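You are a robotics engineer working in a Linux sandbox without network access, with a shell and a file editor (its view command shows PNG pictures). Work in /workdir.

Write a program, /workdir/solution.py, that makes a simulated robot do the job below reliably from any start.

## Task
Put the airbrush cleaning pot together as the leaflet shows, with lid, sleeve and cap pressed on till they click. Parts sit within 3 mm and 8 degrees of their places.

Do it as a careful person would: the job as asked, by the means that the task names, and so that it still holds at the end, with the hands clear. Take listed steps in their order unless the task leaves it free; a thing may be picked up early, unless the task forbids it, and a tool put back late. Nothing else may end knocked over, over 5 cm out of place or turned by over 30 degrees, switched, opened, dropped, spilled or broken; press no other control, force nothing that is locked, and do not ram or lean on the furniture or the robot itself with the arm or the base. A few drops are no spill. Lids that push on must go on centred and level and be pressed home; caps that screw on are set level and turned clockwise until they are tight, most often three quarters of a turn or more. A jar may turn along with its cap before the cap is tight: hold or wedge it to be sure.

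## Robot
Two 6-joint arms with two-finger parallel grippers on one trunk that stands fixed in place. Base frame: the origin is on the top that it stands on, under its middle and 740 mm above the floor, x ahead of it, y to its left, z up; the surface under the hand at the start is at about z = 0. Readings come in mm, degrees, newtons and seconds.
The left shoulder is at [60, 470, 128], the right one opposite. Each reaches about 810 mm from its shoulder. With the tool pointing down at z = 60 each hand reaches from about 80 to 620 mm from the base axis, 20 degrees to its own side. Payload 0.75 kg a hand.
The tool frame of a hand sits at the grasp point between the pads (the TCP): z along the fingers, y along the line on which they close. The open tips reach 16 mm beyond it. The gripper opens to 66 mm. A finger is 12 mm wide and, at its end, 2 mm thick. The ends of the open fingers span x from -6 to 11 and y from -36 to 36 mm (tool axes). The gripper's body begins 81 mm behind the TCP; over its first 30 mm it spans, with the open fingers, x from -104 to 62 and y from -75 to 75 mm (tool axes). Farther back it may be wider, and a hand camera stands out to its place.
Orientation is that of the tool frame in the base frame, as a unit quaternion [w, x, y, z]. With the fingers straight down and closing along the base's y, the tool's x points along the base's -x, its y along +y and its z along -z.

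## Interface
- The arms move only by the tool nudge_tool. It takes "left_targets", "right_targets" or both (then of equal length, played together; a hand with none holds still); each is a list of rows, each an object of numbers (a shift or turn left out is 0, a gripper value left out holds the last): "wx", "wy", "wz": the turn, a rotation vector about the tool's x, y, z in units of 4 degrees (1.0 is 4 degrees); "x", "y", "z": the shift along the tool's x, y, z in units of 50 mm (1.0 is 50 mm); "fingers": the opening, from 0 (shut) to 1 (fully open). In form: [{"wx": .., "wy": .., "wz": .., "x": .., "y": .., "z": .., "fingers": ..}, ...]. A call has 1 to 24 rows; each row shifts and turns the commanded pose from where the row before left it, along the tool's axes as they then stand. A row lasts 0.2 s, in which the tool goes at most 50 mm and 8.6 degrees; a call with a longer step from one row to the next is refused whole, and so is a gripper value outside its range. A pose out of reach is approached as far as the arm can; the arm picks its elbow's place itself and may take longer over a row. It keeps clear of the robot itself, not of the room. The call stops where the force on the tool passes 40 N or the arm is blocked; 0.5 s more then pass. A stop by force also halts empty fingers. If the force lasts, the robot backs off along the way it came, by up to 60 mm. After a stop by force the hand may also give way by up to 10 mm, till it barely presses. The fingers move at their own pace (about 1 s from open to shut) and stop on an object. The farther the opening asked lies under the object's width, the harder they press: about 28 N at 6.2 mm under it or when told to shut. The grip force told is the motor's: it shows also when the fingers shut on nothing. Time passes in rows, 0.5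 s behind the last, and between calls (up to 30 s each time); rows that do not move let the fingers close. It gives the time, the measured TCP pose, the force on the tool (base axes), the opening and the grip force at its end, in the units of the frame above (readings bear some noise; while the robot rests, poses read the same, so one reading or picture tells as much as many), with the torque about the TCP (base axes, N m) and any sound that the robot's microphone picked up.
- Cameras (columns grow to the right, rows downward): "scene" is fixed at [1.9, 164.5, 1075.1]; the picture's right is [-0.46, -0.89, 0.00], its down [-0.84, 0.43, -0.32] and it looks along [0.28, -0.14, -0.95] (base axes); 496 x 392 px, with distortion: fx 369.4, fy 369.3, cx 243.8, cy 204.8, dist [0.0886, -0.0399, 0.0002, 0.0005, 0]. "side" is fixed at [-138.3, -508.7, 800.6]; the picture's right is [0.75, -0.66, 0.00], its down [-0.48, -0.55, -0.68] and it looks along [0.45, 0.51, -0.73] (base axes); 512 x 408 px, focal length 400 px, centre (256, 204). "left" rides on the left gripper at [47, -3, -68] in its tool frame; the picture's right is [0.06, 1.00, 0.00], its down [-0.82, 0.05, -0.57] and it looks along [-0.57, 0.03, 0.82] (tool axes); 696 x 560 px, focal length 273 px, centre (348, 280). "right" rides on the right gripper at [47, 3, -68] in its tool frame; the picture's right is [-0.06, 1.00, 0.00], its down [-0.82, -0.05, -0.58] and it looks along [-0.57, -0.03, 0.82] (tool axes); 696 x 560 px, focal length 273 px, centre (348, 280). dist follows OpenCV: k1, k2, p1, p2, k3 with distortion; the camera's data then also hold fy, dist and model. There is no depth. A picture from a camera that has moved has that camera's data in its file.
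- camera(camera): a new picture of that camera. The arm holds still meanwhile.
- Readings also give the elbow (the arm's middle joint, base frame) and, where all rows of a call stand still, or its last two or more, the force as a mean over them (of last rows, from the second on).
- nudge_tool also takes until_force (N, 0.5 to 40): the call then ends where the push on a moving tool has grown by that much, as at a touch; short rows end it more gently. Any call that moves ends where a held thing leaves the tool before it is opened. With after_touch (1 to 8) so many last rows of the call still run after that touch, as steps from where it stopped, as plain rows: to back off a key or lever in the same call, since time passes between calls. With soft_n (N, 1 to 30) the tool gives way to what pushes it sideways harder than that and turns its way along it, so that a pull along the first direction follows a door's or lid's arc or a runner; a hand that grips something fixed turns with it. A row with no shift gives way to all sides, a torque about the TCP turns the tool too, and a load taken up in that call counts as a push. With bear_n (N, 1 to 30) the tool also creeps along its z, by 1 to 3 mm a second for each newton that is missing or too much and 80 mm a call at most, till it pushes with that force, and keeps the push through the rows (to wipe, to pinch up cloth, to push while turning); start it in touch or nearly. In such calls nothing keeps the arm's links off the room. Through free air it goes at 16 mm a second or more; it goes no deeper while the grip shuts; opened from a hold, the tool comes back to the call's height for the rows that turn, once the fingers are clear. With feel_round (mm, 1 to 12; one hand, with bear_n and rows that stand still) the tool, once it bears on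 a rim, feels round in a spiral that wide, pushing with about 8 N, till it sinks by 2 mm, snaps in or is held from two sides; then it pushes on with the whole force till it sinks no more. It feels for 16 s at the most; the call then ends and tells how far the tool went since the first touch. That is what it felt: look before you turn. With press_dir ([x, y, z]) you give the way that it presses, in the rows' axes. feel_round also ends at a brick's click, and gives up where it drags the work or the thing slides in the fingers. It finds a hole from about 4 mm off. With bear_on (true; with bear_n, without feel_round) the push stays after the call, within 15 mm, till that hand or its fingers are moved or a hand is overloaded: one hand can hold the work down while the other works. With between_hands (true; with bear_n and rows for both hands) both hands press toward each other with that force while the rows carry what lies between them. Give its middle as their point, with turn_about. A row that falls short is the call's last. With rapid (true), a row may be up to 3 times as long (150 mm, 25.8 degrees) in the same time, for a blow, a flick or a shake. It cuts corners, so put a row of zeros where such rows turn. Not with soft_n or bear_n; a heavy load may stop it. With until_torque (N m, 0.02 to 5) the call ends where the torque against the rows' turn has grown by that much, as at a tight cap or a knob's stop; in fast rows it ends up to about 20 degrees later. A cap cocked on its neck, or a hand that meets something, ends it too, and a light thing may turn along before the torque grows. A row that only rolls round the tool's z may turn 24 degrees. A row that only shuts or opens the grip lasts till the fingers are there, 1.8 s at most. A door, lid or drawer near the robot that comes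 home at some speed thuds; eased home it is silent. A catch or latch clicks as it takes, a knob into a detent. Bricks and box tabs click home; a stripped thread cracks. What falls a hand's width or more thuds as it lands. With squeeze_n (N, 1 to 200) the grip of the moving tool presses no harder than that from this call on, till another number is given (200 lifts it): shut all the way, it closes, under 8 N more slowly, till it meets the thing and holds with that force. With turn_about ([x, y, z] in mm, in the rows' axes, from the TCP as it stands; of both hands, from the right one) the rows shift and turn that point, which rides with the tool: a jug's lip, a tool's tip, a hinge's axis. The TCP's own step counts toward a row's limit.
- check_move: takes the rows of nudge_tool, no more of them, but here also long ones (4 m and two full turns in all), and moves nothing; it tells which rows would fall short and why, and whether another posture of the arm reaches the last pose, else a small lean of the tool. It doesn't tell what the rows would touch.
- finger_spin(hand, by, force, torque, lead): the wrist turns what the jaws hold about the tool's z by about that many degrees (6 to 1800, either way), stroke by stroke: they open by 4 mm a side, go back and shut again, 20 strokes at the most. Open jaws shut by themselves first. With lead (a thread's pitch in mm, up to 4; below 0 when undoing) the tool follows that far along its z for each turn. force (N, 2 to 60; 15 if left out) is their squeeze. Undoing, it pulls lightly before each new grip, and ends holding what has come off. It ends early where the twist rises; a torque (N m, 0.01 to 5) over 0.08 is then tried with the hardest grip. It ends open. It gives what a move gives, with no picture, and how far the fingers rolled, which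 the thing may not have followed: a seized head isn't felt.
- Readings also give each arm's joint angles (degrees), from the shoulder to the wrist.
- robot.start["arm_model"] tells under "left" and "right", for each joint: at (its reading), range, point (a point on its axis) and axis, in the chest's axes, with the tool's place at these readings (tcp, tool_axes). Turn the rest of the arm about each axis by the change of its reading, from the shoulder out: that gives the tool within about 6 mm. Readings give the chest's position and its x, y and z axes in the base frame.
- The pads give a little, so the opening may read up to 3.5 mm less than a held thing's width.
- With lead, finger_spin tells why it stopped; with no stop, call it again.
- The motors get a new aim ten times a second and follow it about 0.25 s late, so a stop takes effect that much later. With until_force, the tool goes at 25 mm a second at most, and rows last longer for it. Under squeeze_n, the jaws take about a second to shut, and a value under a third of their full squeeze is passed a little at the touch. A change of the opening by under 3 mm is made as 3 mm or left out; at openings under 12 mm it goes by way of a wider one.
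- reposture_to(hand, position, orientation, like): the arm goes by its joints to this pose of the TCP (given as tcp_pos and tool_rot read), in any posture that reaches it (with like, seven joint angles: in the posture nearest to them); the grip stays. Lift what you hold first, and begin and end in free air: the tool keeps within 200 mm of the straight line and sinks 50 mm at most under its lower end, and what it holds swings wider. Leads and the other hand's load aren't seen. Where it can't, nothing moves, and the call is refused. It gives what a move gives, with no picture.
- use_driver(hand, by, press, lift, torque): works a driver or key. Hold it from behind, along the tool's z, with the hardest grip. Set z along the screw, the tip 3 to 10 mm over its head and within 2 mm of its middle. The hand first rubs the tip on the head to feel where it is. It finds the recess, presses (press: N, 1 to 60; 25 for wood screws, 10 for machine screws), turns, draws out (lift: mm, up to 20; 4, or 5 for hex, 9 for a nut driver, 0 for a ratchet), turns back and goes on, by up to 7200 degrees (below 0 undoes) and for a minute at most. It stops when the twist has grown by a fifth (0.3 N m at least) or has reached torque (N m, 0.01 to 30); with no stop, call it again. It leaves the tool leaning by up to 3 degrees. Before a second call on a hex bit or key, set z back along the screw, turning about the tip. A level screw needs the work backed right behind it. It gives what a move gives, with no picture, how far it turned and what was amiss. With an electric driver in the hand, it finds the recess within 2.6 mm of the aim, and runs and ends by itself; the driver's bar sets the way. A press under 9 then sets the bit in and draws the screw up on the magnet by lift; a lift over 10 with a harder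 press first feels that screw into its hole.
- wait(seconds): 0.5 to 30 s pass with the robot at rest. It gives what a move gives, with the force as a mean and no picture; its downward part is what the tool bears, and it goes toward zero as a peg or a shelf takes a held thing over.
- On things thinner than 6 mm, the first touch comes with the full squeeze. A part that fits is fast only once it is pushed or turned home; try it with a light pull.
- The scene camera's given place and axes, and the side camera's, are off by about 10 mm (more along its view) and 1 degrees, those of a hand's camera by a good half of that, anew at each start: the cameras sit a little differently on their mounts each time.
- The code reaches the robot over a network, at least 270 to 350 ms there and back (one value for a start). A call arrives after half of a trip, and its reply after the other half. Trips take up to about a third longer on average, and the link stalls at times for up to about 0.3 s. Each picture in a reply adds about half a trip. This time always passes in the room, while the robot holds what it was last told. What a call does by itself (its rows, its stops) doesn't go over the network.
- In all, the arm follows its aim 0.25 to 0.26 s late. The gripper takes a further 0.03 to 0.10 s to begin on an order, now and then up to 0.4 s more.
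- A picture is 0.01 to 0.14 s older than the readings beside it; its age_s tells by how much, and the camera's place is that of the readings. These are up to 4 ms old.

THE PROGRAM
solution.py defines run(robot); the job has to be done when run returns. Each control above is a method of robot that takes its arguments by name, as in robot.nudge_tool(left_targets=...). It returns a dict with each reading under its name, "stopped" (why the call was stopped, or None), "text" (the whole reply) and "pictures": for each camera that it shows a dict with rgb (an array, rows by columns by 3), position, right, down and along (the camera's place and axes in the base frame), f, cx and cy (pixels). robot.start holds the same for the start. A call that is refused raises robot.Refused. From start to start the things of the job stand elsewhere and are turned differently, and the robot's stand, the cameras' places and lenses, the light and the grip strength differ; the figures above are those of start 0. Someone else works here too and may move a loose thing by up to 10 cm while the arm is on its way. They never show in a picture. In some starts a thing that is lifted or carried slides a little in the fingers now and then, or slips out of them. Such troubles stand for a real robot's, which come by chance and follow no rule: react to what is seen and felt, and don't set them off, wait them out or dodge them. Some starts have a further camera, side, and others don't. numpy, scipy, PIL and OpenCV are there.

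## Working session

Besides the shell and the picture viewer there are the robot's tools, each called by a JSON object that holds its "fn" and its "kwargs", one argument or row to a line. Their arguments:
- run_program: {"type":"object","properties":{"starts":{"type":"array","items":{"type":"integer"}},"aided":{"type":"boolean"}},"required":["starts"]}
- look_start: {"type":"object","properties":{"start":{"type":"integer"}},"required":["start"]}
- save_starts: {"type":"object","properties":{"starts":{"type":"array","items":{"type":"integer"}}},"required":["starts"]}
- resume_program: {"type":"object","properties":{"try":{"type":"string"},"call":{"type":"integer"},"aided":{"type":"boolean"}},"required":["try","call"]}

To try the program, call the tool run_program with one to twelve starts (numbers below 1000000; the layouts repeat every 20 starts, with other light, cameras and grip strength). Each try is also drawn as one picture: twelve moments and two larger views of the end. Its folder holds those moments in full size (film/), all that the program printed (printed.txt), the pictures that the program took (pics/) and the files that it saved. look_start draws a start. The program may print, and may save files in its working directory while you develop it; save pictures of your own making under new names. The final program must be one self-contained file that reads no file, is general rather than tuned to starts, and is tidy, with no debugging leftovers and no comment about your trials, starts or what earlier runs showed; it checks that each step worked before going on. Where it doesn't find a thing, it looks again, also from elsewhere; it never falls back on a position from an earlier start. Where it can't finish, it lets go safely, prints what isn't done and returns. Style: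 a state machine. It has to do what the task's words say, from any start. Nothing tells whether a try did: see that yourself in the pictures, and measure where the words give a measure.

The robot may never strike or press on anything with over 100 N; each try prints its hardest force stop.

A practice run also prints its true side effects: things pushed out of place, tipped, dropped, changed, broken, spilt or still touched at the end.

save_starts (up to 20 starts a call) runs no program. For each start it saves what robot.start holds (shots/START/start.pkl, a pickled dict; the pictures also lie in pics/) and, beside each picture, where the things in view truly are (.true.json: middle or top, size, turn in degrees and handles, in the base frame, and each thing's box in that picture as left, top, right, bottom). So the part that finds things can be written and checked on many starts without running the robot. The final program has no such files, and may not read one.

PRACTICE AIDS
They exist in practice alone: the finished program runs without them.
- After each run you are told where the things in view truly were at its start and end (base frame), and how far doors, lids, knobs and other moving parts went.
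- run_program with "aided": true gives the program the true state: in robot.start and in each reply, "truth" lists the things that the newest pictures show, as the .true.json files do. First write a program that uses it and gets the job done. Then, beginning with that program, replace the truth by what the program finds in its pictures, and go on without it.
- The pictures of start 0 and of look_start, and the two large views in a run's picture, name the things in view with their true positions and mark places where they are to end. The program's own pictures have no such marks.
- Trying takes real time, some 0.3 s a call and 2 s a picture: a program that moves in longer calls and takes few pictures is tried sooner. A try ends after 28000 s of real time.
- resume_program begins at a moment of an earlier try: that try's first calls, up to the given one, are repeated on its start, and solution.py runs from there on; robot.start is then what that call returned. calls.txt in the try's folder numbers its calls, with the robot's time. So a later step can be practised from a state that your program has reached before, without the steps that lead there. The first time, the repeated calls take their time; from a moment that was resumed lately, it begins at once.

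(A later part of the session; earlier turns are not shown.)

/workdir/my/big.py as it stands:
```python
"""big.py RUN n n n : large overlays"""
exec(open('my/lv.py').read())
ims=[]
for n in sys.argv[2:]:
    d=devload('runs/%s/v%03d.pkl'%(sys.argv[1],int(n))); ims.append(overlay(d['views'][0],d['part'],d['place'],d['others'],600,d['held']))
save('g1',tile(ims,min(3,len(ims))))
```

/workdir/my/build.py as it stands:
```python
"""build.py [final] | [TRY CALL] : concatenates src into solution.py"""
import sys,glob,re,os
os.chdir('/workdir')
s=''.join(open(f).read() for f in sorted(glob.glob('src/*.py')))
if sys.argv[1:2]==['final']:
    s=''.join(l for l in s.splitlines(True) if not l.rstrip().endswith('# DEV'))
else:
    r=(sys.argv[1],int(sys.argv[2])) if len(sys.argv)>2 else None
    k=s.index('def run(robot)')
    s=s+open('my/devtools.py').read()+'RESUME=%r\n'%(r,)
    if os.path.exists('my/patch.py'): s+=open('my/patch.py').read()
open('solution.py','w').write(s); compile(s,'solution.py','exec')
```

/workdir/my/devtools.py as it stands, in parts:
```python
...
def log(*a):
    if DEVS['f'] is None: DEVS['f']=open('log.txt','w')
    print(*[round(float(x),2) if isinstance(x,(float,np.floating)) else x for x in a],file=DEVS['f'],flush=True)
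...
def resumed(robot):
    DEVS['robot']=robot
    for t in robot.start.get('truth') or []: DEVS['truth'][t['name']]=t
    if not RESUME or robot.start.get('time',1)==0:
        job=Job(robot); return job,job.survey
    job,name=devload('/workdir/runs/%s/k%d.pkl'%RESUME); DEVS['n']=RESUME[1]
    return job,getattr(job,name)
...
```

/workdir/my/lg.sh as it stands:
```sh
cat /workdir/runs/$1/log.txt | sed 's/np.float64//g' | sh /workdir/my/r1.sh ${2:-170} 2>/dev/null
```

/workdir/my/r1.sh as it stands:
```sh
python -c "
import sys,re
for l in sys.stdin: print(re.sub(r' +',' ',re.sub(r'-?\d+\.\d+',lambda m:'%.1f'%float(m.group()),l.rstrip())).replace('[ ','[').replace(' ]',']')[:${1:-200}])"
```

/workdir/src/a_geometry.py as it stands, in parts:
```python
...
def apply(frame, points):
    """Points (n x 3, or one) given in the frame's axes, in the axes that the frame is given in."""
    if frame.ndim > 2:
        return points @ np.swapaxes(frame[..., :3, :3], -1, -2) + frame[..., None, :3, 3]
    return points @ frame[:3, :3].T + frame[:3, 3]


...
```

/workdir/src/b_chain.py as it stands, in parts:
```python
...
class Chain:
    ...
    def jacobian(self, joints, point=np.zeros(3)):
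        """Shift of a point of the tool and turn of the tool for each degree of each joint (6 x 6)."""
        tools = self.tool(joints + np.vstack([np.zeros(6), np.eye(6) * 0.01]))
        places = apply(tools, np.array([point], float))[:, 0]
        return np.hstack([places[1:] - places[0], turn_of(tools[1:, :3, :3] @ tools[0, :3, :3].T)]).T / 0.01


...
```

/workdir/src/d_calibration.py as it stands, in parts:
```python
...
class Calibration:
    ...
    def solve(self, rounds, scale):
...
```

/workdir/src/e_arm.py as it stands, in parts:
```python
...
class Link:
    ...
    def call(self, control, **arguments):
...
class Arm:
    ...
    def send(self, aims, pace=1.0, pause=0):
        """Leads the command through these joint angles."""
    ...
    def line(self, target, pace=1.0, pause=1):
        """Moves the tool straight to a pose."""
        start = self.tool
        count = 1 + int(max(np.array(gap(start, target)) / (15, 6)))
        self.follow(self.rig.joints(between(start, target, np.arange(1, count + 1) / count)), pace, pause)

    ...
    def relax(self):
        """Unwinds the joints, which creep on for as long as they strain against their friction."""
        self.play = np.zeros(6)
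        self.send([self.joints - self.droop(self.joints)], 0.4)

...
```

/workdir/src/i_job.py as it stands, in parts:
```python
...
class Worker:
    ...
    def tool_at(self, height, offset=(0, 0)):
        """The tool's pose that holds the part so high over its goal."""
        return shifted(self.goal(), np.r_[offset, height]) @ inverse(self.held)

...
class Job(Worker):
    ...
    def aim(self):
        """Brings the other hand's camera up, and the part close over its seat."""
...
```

```bash
cd /workdir; sh my/lg.sh 024_start3 | grep -v "search\|  push\|^ push" | awk '/approach sleeve/{p=1} p' | head -90
```

```text
== approach sleeve call 114 t 210.1
plan sleeve right 5.4 False lean 42 bend140 q4 -62 q5 48 q6 -41 | lean 48 bend 83 q4 54 q5 44 q6 -82 |
 10 spot sleeve 0.9 1.0 0.4 0.1
== pick sleeve call 119 t 225.0
grip [0.9 -0.2 0.2] 13.3 13.1 [-0.4 1.2 -2.9]
 11 held sleeve [(0.9)] [-0.1 0.1 1.1 0.4 0.1 -0.3] 13.3 13.6
== carry sleeve call 128 t 237.4
 12 held sleeve [(0.9)] [-0.5 0. 1. 0.1 0.5 -0.0] 13.3 13.3
 13 lid lid 1.0 [0.3 -0.3 0.1 -0.1 0.1 0.2]
== aim sleeve call 132 t 250.5
watch lean 30 bend 83 q4 -16 q5 55 q6 23 | 201.4
== insert sleeve call 135 t 258.1
 14 lid lid 1.0 [-0.2 -0.2 -0.1 0.1 0. 0.1]
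 15 side lid 1.0 [0.5 0.2 -0.4 -0.1 0.1 -0.1]
 16 held sleeve [(1.0)] [-0.7 -0.0 1.1 -0.1 0.8 0.1] 18.2 17.6
 17 held sleeve [(1.0)] [-0.7 -0.0 1.1 -0.1 0.8 0.1] 18.2 17.6
peck (0, 0) 8 [4.0 -1.2 9.9] [2.5 -0.7 9.4] [2.4 -0.7 9.3] end [0.2 -2.6 9.2 0.1 -0.5 -0.9] [9.6 4.7 9.8]
 18 lid lid 1.0 [0.1 0.1 0.1 0.0 -0.0 -0.7]
 19 side lid 1.0 [0.3 0.2 -0.7 -0.1 0.0 -0.1]
 20 held sleeve [(1.0)] [-0.8 -0.0 1.2 -0.1 1. 0.1] 18.2 18.1
 21 held sleeve [(1.0)] [-0.8 -0.0 1.2 -0.1 1. 0.1] 18.2 18.1
peck (0, 0) 13 [1.1 0.3 13.1] [1.3 0.1 12.8] end [-0.3 -0.1 13.8 -0.5 -0.2 0.1] [-4.6 -5.5 -2.7]
 22 lid lid 1.0 [-0.1 -0.2 -0.2 -0.0 0.0 -0.1]
 23 side lid 0.9 [0.1 0.2 -0.3 -0.1 -0. -0.1]
 24 held sleeve [(0.9)] [-0.7 -0.0 1.1 -0.0 0.7 0.0] 18.2 17.7
 25 held sleeve [(0.9)] [-0.7 -0.0 1.1 -0.0 0.7 0.0] 18.2 17.7
peck (0, 0) 22 [0.5 -0.1 9.9] [0.5 -0.2 9.4] [0.4 0.4 9.8] end [0.7 -0.2 1.8 -0.1 -0.2 0.2] [0.9 0.2 5.3]
== release sleeve call 189 t 315.1
 26 lid lid 1.0 [0.6 0.4 -0.1 -0.1 -0.0 0.1]
 TRUTH lid [0.0, 0.0, 49.0] y-88.0 t0; sleeve [0.0, -31.0, 55.0] y-167.0 t0; jar [311. 47. 57.]
 27 sits sleeve 1.0 [0.0 0. 1.1 -0.6 0.0 -0.]
== press sleeve call 194 t 320.3
press left lean 8 bend 55 q4 -4 q5 76 q6 -2 |
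 28 lid lid 1.0 [-0.1 0.1 0.1 -0.0 0.1 0.1]
touch [1.4 0.1 1.7] [5.5 -5.9 13.3]
 call 212 {} None ['heard: snap']
pressed [1.1 0.5 0.9] [6.8 -12.1 8.9]
== check sleeve call 214 t 354.9
 29 lid lid 1.0 [-0.2 0.2 0.1 -0.0 -0.1 0.0]
 TRUTH lid [0.0, 0.0, 49.0] y-88.0 t0; sleeve [1.0, -32.0, 54.0] y-167.0 t0; jar [311. 47. 57.]
 30 sits sleeve 1.0 [0.0 0.0 0.2 -0.0 -0.1 -0.]
== tick_off sleeve call 217 t 358.4
== find sleeve call 217 t 358.4
== approach rest call 217 t 358.4
plan rest left 6.3 False lean 42 bend135 q4 46 q5 58 q6 37 | lean 48 bend105 q4 -61 q5 39 q6 83 |
 31 spot rest 0.9 1.0 0.9 0.5
== pick rest call 220 t 365.5
grip [-0.1 -0.4 -0.7] 10.8 26.1 [0.1 6.4 0.4]
 32 held rest [(0.9)] [0.3 0.0 1.3 0.0 -1.3 0.] 10.8 25.7
== carry rest call 228 t 376.9
 33 held rest [(1.0)] [-0.1 -0.0 1.2 -0.1 0.2 0.1] 10.8 26.0
 34 lid lid 1.0 [-0. -0.3 -0.2 0.1 0.1 0.0]
== aim rest call 231 t 388.2
watch lean 40 bend 78 q4 -10 q5 42 q6 17 | 196.4
== insert rest call 234 t 397.2
 35 lid lid 1.0 [0.1 -0.1 0.3 0.1 0. 0.0]
 36 side lid 0.9 [0.0 0.2 -0.1 -0.1 -0.1 -0.1]
 37 held rest [(0.9)] [-0.1 0. 1.4 -0.1 -0.2 0.1] 10.8 25.6
 38 held rest [(0.9)] [-0.1 0. 1.4 -0.1 -0.2 0.1] 10.8 25.6
peck (0, 0) 9 [-1.0 -0.4 14.7] [-1.1 -0.4 14.4] [-1. -0.6 14.4] end [0.7 -0.3 14.1 -0.0 -0.4 -0.2] [-1.2 0.6 8.1]
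 39 lid lid 1.0 [-0.1 0.1 -0.1 0. 0. -0.1]
 40 side lid 0.9 [0.3 0.3 -0.1 -0.0 -0.1 0.1]
 41 held rest [(0.9)] [-0.3 -0.1 1.4 -0.2 -0.0 0.1] 10.8 25.6
 42 held rest [(0.9)] [-0.3 -0.1 1.4 -0.2 -0.0 0.1] 10.8 25.6
peck (0, 0) 9 [-0.5 -0.4 14.8] [-0.6 -0.4 14.4] [-0.7 -0.7 14.4] end [1.0 -0.3 14.3 0.1 -0.3 -0.2] [-2.4 0.5 6.2]
 43 lid lid 1.0 [-0.1 0.2 -0.0 0.0 0.0 0.0]
 44 side lid 0.9 [0.3 0.1 -0.1 -0.1 -0.1 -0.1]
 45 held rest [(1.0)] [-0.3 -0.1 1.3 -0.2 -0.2 0.1] 10.8 25.6
 46 held rest [(1.0)] [-0.3 -0.1 1.3 -0.2 -0.2 0.1] 10.8 25.6
peck (0, 0) 10 [-0.8 0.2 15.3] [-0.5 0.3 14.3] [-0.3 0.4 14.0] end [0.4 1.2 13.7 0.1 -0.2 0.1] [1. 1.9 8.1]
 47 lid lid 0.9 [0.3 0.7 0.1 0.0 -0.0 -0.3]
 48 side lid 1.0 [0.3 0.3 -0.3 -0.0 -0.1 0.0]
 49 held rest [(1.0)] [-0.4 -0.1 1.3 -0.2 0.1 0.1] 10.8 25.5
 50 held rest [(1.0)] [-0.4 -0.1 1.3 -0.2 0.1 0.1] 10.8 25.5
peck (0.7, 0) 12 [0.7 -0.2 15.4] [1.7 0.2 14.3] [1.5 0.1 14.3] end [0.4 1.6 14.3 -0.1 -0.4 0.3] [1.2 1.9 7.9]
 51 lid lid 1.0 [0.4 -0.1 -0.0 -0.0 -0. -0.0]
 52 side lid 0.9 [0.4 0.3 -0.3 -0.0 -0.1 0.1]
 53 held rest [(1.0)] [-0.3 -0.1 1.4 -0.3 0.0 0.2] 10.8 25.6
 54 held rest [(1.0)] [-0.3 -0.1 1.4 -0.3 0.0 0.2] 10.8 25.6
peck (-0.7, 0) 8 [-2.2 0.2 16.2] [-2.4 0.4 14.7] [-0.9 -0.7 14.7] end [1.5 -1.0 14.2 -0.1 -0.5 -0.1] [0.2 0.3 6.4]
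 55 lid lid 1.0 [0.1 -0.1 0.2 0. -0.0 -0.0]
 56 side lid 0.9 [0.3 0.5 -0.5 -0.0 -0.1 0.1]
 57 held rest [(1.0)] [-0.2 -0.2 1.4 -0.3 -0.1 0.2] 10.8 26.3
 58 held rest [(1.0)] [-0.2 -0.2 1.4 -0.3 -0.1 0.2] 10.8 26.3
peck (0, 0.7) 11 [0.3 1.1 14.8] [0.2 0.6 14.3] [0.3 0.5 14.2] end [-0.4 0.3 13.0 0.0 -0.2 0.1] [-2.9 2.3 5.8]
pushed [-5.8 -1.3 2.0 -0.4 0.9 0.4] [2.3 -2.8 -0.5]
== release rest call 320 t 493.1
 59 lid lid 0.9 [1.4 1.7 -0.4 -0.1 -0.1 -0.3]
 TRUTH lid [0.0, 0.0, 49.0] y-88.0 t0; sleeve [1.0, -32.0, 54.0] y-167.0 t0; rest [-1.0, 32.0, 85.0] y-89.0 t0; jar [311. 51. 57.]
 60 sits rest 1.0 [-0.3 -0.2 0.1 0.1 0.0 -0.3]
```

```bash
cd /workdir; sh my/lg.sh 024_start2 | grep -v "search\|  push\|^ push" | awk '/approach rest/{p=1} p' | head -75
```

```text
== approach rest call 208 t 339.4
plan rest left 6.3 False lean 42 bend131 q4 46 q5 58 q6 46 | lean 48 bend 94 q4 -59 q5 42 q6 86 |
 27 spot rest 0.7 1.0 0.5 0.5
== pick rest call 213 t 353.3
grip [-0.2 -0.2 0.8] 20.9 25.5 [-0.4 9.5 2.2]
TROUBLE Trouble('the fingers have missed the rest')
== recover rest call 223 t 366.4
== find rest call 226 t 371.4
== approach rest call 231 t 380.5
plan rest left 8.0 False lean 40 bend132 q4 46 q5 57 q6 -130 | lean 50 bend 97 q4 -64 q5 41 q6 -88 |
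 28 spot rest 0.9 0.9 1.4 0.7
== pick rest call 234 t 388.1
grip [-0.9 -0.3 -0.5] 11.0 28.4 [-1.9 -1.4 6.7]
 29 held rest [(0.8)] [0.2 0.2 0.5 -0.1 -0.1 -0.0] 11.0 28.0
== carry rest call 241 t 398.2
 30 held rest [(0.9)] [-0.1 0.3 0.6 -0.1 2.7 -0.0] 11.0 28.9
 31 lid lid 0.7 [0.1 -0.1 -0.1 -0.0 -0.1 -0.1]
== aim rest call 244 t 409.3
watch lean 40 bend 79 q4 18 q5 41 q6 -28 | 145.3
== insert rest call 247 t 417.2
 32 lid lid 1.0 [0.0 0.1 -0.2 -0.0 0.0 0.1]
 33 side lid 1.0 [0. -0.1 0.5 0. 0.0 0.1]
 34 held rest [(0.9)] [-0.1 0.0 -0.2 -0.1 3.3 0.0] 11.0 28.1
 35 held rest [(0.9)] [-0.1 0.0 -0.2 -0.1 3.3 0.0] 11.0 28.1
peck (0, 0) 14 [0.1 0.9 15.1] [-0.2 1.2 12.5] [-0.1 1.1 10.7] end [1.4 1.9 5.6 0.1 -0.7 0.5] [8.7 -4.3 7.8]
pushed [0.9 1.6 5.6 0.1 -0.7 0.8] [1. -0.4 -0.7]
 36 lid lid 0.9 [-0.9 2.4 0.0 -0.1 0.1 -2.0]
 37 side lid 0.9 [-0.1 -0.1 0.4 0.2 -0.1 3.5]
 38 held rest [(0.3), (0.4), (0.4), (0.4)] [2.8 0.3 -3.2 -0.1 0.6 -0.0] 11.0 28.6
 39 held rest [(0.3), (0.4), (0.4), (0.4)] [2.8 0.3 -3.2 -0.1 0.6 -0.0] 11.0 28.6
peck (0, 0) 35 [-3.1 -0.3 17.6] [-1.4 0.4 15.4] end [-0.1 -0.1 15.4 0.5 -0.4 -0.1] [4.6 -4.5 7.5]
 40 lid lid 0.9 [-0.2 -0.2 0.1 0. 0. 0.5]
 41 side lid 1.0 [-0.3 0.1 0.4 0.3 -0.1 3.9]
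 42 held rest [(0.4), (0.5), (0.4), (0.4)] [-1.2 0.1 -3.2 -0.1 4.5 -0.0] 11.0 28.6
 43 held rest [(0.4), (0.5), (0.4), (0.4)] [-1.2 0.1 -3.2 -0.1 4.5 -0.0] 11.0 28.6
peck (0, 0) 21 [2.8 -2.0 21.6] [1.5 -0.9 18.7] end [-0.1 -0.1 15.2 0.3 -0.1 -0.1] [1.1 -4.3 5.6]
 44 lid lid 0.9 [2.0 -0.1 -1.1 -0.2 0.8 -0.2]
 45 side lid 1.0 [-2.3 -0.0 1.3 0.3 -0.7 4.2]
 46 held rest [(0.5), (0.5), (0.5), (0.4)] [-1.0 -0.1 -3.6 -0.1 4.6 -0.0] 11.0 28.4
 47 held rest [(0.5), (0.5), (0.5), (0.4)] [-1.0 -0.1 -3.6 -0.1 4.6 -0.0] 11.0 28.4
peck (0.7, 0) 20 [0.8 -1.9 16.8] [1.1 -2.0 17.0] end [-0.4 0.2 15.3 -0.1 -0.2 0.2] [3.1 -2.1 3.4]
 48 lid lid 0.9 [-0.1 -0.2 -0.4 -0.1 0.5 0.5]
 49 side lid 1.0 [-2.5 0.2 1.4 0.4 -0.9 4.2]
 50 held rest [(0.5), (0.5), (0.5), (0.5)] [-0.9 -0.0 -3.5 -0.1 4.5 -0.0] 11.0 28.0
 51 held rest [(0.5), (0.5), (0.5), (0.5)] [-0.9 -0.0 -3.5 -0.1 4.5 -0.0] 11.0 28.0
peck (-0.7, 0) 16 [-1.5 -1.1 19.8] [-1.2 -1.5 19.0] end [0.1 -0.7 15.5 0.4 -0.4 -0.0] [2.4 0.3 7.6]
 52 lid lid 0.8 [-0.1 0.0 0.1 -0.0 0.1 -0.1]
 53 side lid 1.0 [-2.3 0.2 1.4 0.4 -1.1 4.3]
 54 held rest [(0.5), (0.5), (0.5), (0.5)] [-0.8 -0.1 -3.6 -0.1 4.4 0.0] 11.0 27.7
 55 held rest [(0.5), (0.5), (0.5), (0.5)] [-0.8 -0.1 -3.6 -0.1 4.4 0.0] 11.0 27.7
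peck (0, 0.7) 19 [0.2 0.8 20.1] [0.5 0.7 19.2] end [-0.8 0.1 15.3 0.5 -0.4 -0.1] [5.8 -4. 6.9]
 56 lid lid 0.9 [-0.1 -0.2 0.1 -0.1 0.1 -0.1]
 57 side lid 1.0 [-2.3 0.4 1.3 0.4 -1.1 4.6]
 58 held rest [(0.5), (0.5), (0.5), (0.5)] [-0.9 -0.1 -3.4 -0.2 4.3 0.0] 11.0 28.3
 59 held rest [(0.5), (0.5), (0.5), (0.5)] [-0.9 -0.1 -3.4 -0.2 4.3 0.0] 11.0 28.3
peck (0, -0.7) 47 [1.0 -3.5 23.5] [-0.1 -2.4 21.7] end [0.1 -0.6 15.4 -0.1 0.0 0.2] [0.3 -0.1 9.1]
 60 lid lid 0.9 [-0.7 0.2 0.3 0.0 0.1 0.6]
 61 side lid 1.0 [-2.1 0.1 0.9 0.4 -1.1 4.2]
 62 held rest [(0.5), (0.5), (0.5), (0.5)] [-0.6 -0.0 -3.2 -0.2 3.7 -0.0] 11.0 28.6
 63 held rest [(0.5), (0.5), (0.5), (0.5)] [-0.6 -0.0 -3.2 -0.2 3.7 -0.0] 11.0 28.6
peck (0, 0) 33 [0.5 -0.5 20.5] [0.2 0.1 19.6] end [-0.1 1.0 15.2 -0.1 -0.3 0.2] [8.1 -4.2 6.7]
TROUBLE Trouble('the rest does not go into its place')
== recover rest call 488 t 686.8
== find rest call 490 t 690.3
== carry rest call 491 t 694.8
 64 held rest [(0.8)] [0.3 0.1 -7.0 -0.3 5.7 0.0] 10.8 27.9
== set_down rest call 494 t 704.4
== approach rest call 509 t 722.3
plan rest left 9.3 False lean 42 bend131 q4 47 q5 58 q6 46 | lean 46 bend 92 q4 -56 q5 44 q6 83 |
 65 spot rest 0.7 1.0 1.5 0.5
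== pick rest call 513 t 732.1
grip [0.1 0.5 -0.2] 20.9 26.2 [0.9 -5.9 -0.7]
TROUBLE Trouble('the fingers have missed the rest')
== recover rest call 521 t 742.6
== find rest call 524 t 747.6
```

```bash
cd /workdir
cat > my/patch.py <<'E'
def run(robot):
    job, state = resumed(robot)
    arm=job.plan.arm; foot=job.held[:3,3]
    P=lambda: apply(arm.tool,foot)
    arm.line(job.tool_at(30),.3,pause=2); arm.relax()
    J=arm.chain.jacobian(arm.joints,foot)[:3]
    log(J)
    for j in range(3):
        for f in (0,.4,-.4,.7,-.7,.95,-.95):
            a0=arm.aim.copy(); p0=P(); q0=arm.joints; t0=job.link.reply['time']
            u=np.zeros(6); u[j]=f*arm.FRICTION[j]
            arm.send([a0+u]); d=[np.linalg.solve(J[:,:3],P()-p0)*100]
            for k in range(2):
                job.link.call('wait',seconds=1.5); d.append(np.linalg.solve(J[:,:3],P()-p0)*100)
            dq=np.r_[d[-1]/100,0,0,0]
            log(j,f,*np.round(d),round(job.link.reply['time']-t0,1),np.round((arm.joints-q0)*100))
            arm.send([a0+dq])
E
python my/build.py 024_start3 234
```

```text
(no output)
```

{"fn": "resume_program", "kwargs": {
  "try": "024_start3",
  "call": 234,
  "aided": true
}}

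```text
start 3: the program ran to its end; ended at 542 s after 86 calls; force stops 0; side effects: pot rest is still touched; picture: runs/025_start3/film.png
truly, at the start (base frame, mm): glass jar middle [348.0, 13.0, 57.0], turned 26.0 degrees; forked rest middle [203.0, 286.0, 18.0], turned -164.0 degrees; felt filter middle [235.0, 170.0, 22.0], turned 29.0 degrees; pot lid middle [208.0, 78.0, 26.0], turned 76.0 degrees; rubber inlet sleeve middle [220.0, -265.0, 21.0], turned -89.0 degrees; filter cap middle [325.0, -162.0, 24.0], turned -45.0 degrees; cleaning pot leaflet middle [528.0, -12.0, 133.0], turned -90.0 degrees; work board middle [255.0, 27.0, 12.0], turned -88.0 degrees
truly, at the end (base frame, mm): glass jar middle [311.0, 47.0, 57.0], turned 25.0 degrees; forked rest middle [313.0, 79.0, 176.0], turned -89.0 degrees; felt filter middle [235.0, 170.0, 22.0], turned 29.0 degrees; pot lid middle [311.0, 47.0, 106.0], turned -88.0 degrees; rubber inlet sleeve middle [312.0, 15.0, 111.0], turned -167.0 degrees; filter cap middle [325.0, -162.0, 24.0], turned -45.0 degrees; work board middle [255.0, 27.0, 12.0], turned -88.0 degrees; cleaning pot leaflet middle [528.0, -12.0, 133.0], turned -90.0 degrees
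```

```bash
cd /workdir; cat runs/025_start3/log.txt
```

```text
[[ 6.88  0.26 -3.63  0.7  -4.08  0.44]
 [ 4.47 -0.24  3.28  1.95  0.3   0.04]
 [ 0.   -7.93 -6.91 -1.95 -0.48 -0.02]]
0 0 [-0.  0. -2.] [-0. -2. -5.] [ 2. -3. -7.] 5.6 [-3. -6. -5.  8. -8. -0.]
0 0.4 [ 0. -1. -0.] [ 2. -0. -2.] [ 1. -1. -4.] 5.8 [  1.   1.  -9.   8.   5. -10.]
0 -0.4 [-1.  0. -2.] [-1. -1. -2.] [-6. -4. -3.] 5.6 [-15.  -7.  -6.  28. -10. -34.]
0 0.7 [ -6.  -1. -14.] [ -3.  -1. -11.] [-1. -3. -7.] 5.8 [ 15.  -0.   4. -55.   7.  23.]
0 -0.7 [-4. -1. -0.] [-7.  0. -9.] [ -8.   2. -11.] 5.7 [-9. -2. -3. -8. -9.  8.]
0 0.95 [ 4. -1. -1.] [  2.   0. -12.] [  3.  -1. -16.] 5.9 [  6.   4. -25.   7.  15.   5.]
0 -0.95 [-13.  -1.  -0.] [-16.   4. -14.] [-20.   5. -17.] 5.8 [-18.   6. -17.  -5.   1. -11.]
1 0 [ 3. -5.  5.] [ 1. -5. -2.] [-3. -3. -8.] 5.7 [-5. -6. -5.  3. -6. -8.]
1 0.4 [-3. -2. -5.] [-4.  0. -7.] [-3.  4. -7.] 5.8 [ -3.  -5.  13. -31. -20.  40.]
1 -0.4 [ 9. -6. 12.] [ 6. -5. -0.] [ 1. -7. -5.] 5.7 [ -9.  -6. -17.  43.  -2. -54.]
1 0.7 [6. 2. 3.] [ 6.  4. -2.] [ 6.  9. -7.] 5.8 [ -5.   4.  -9.  31. -13. -22.]
1 -0.7 [6. 5. 5.] [5. 0. 5.] [ 8. -5.  6.] 5.6 [ -6. -15.  12.  27. -26. -22.]
1 0.95 [10.  3. 10.] [ 9.  8. 12.] [12. 10. 13.] 5.7 [  2.  11.   1.  42.   1. -23.]
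1 -0.95 [ 6. -6.  9.] [  6. -10.  10.] [  6. -18.  12.] 5.6 [ 11. -11.   1.   4.  21.  12.]
2 0 [3. 6. 2.] [6. 6. 7.] [ 6.  2. 11.] 5.6 [  5.  -8.  34. -32. -26.  30.]
2 0.4 [-2. -6.  9.] [  8. -13.  24.] [  9. -12.  26.] 5.7 [ 16.   1.   5.  15.  31. -34.]
2 -0.4 [ 5. -0.  4.] [ 5. -2.  2.] [ 7. -2. -2.] 5.7 [  2.  -9.   6.   2. -16.  -2.]
2 0.7 [-6.  6. 22.] [-2.  6. 29.] [-1.  3. 38.] 5.6 [  0.  -6.  63. -45. -22.  62.]
2 -0.7 [ 2. -1.  4.] [ 3. -2.  3.] [ 3. -3. -0.] 5.7 [ -2.  -5.  -3.  16.  -7. -39.]
2 0.95 [-2. -2.  9.] [-1. -5. 20.] [ 0. -2. 22.] 5.7 [  8.   6.  13.  -6.  16. -34.]
2 -0.95 [ 3. -2.  2.] [ 3. -3. -7.] [  1.  -5. -14.] 5.8 [-13. -10. -19.  46. -14. -48.]
```

```bash
cd /workdir; grep "search rest" runs/024_start2/log.txt | head; python my/big.py 024_start2 27 36 38
```

```text
     search rest [197.  257.5  12. ] [243.48 270.01  17.91] -164 0 0.81 0.77
     search rest [197.  257.5  12. ] [243.49 269.99  17.92] -164 0 0.81 0.77
     search rest [197.  257.5  12. ] [242.56 272.69  17.74] -159 0 0.58 0.66
     search rest [196.72 255.49  12.  ] [243.2  266.73  17.67] -166 0 0.8 0.99
     search rest [196.72 255.49  12.  ] [243.22 266.7   17.67] -166 0 0.82 0.99
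     search rest [197.38 256.59  12.  ] [243.73 268.3   17.68] -165 0 0.84 1.0
     search rest [197.38 256.59  12.  ] [243.78 268.25  17.67] -165 0 0.83 0.99
     search rest [197.38 256.59  12.  ] [174.47 254.03  17.69] 9 0 0.51 0.7
```

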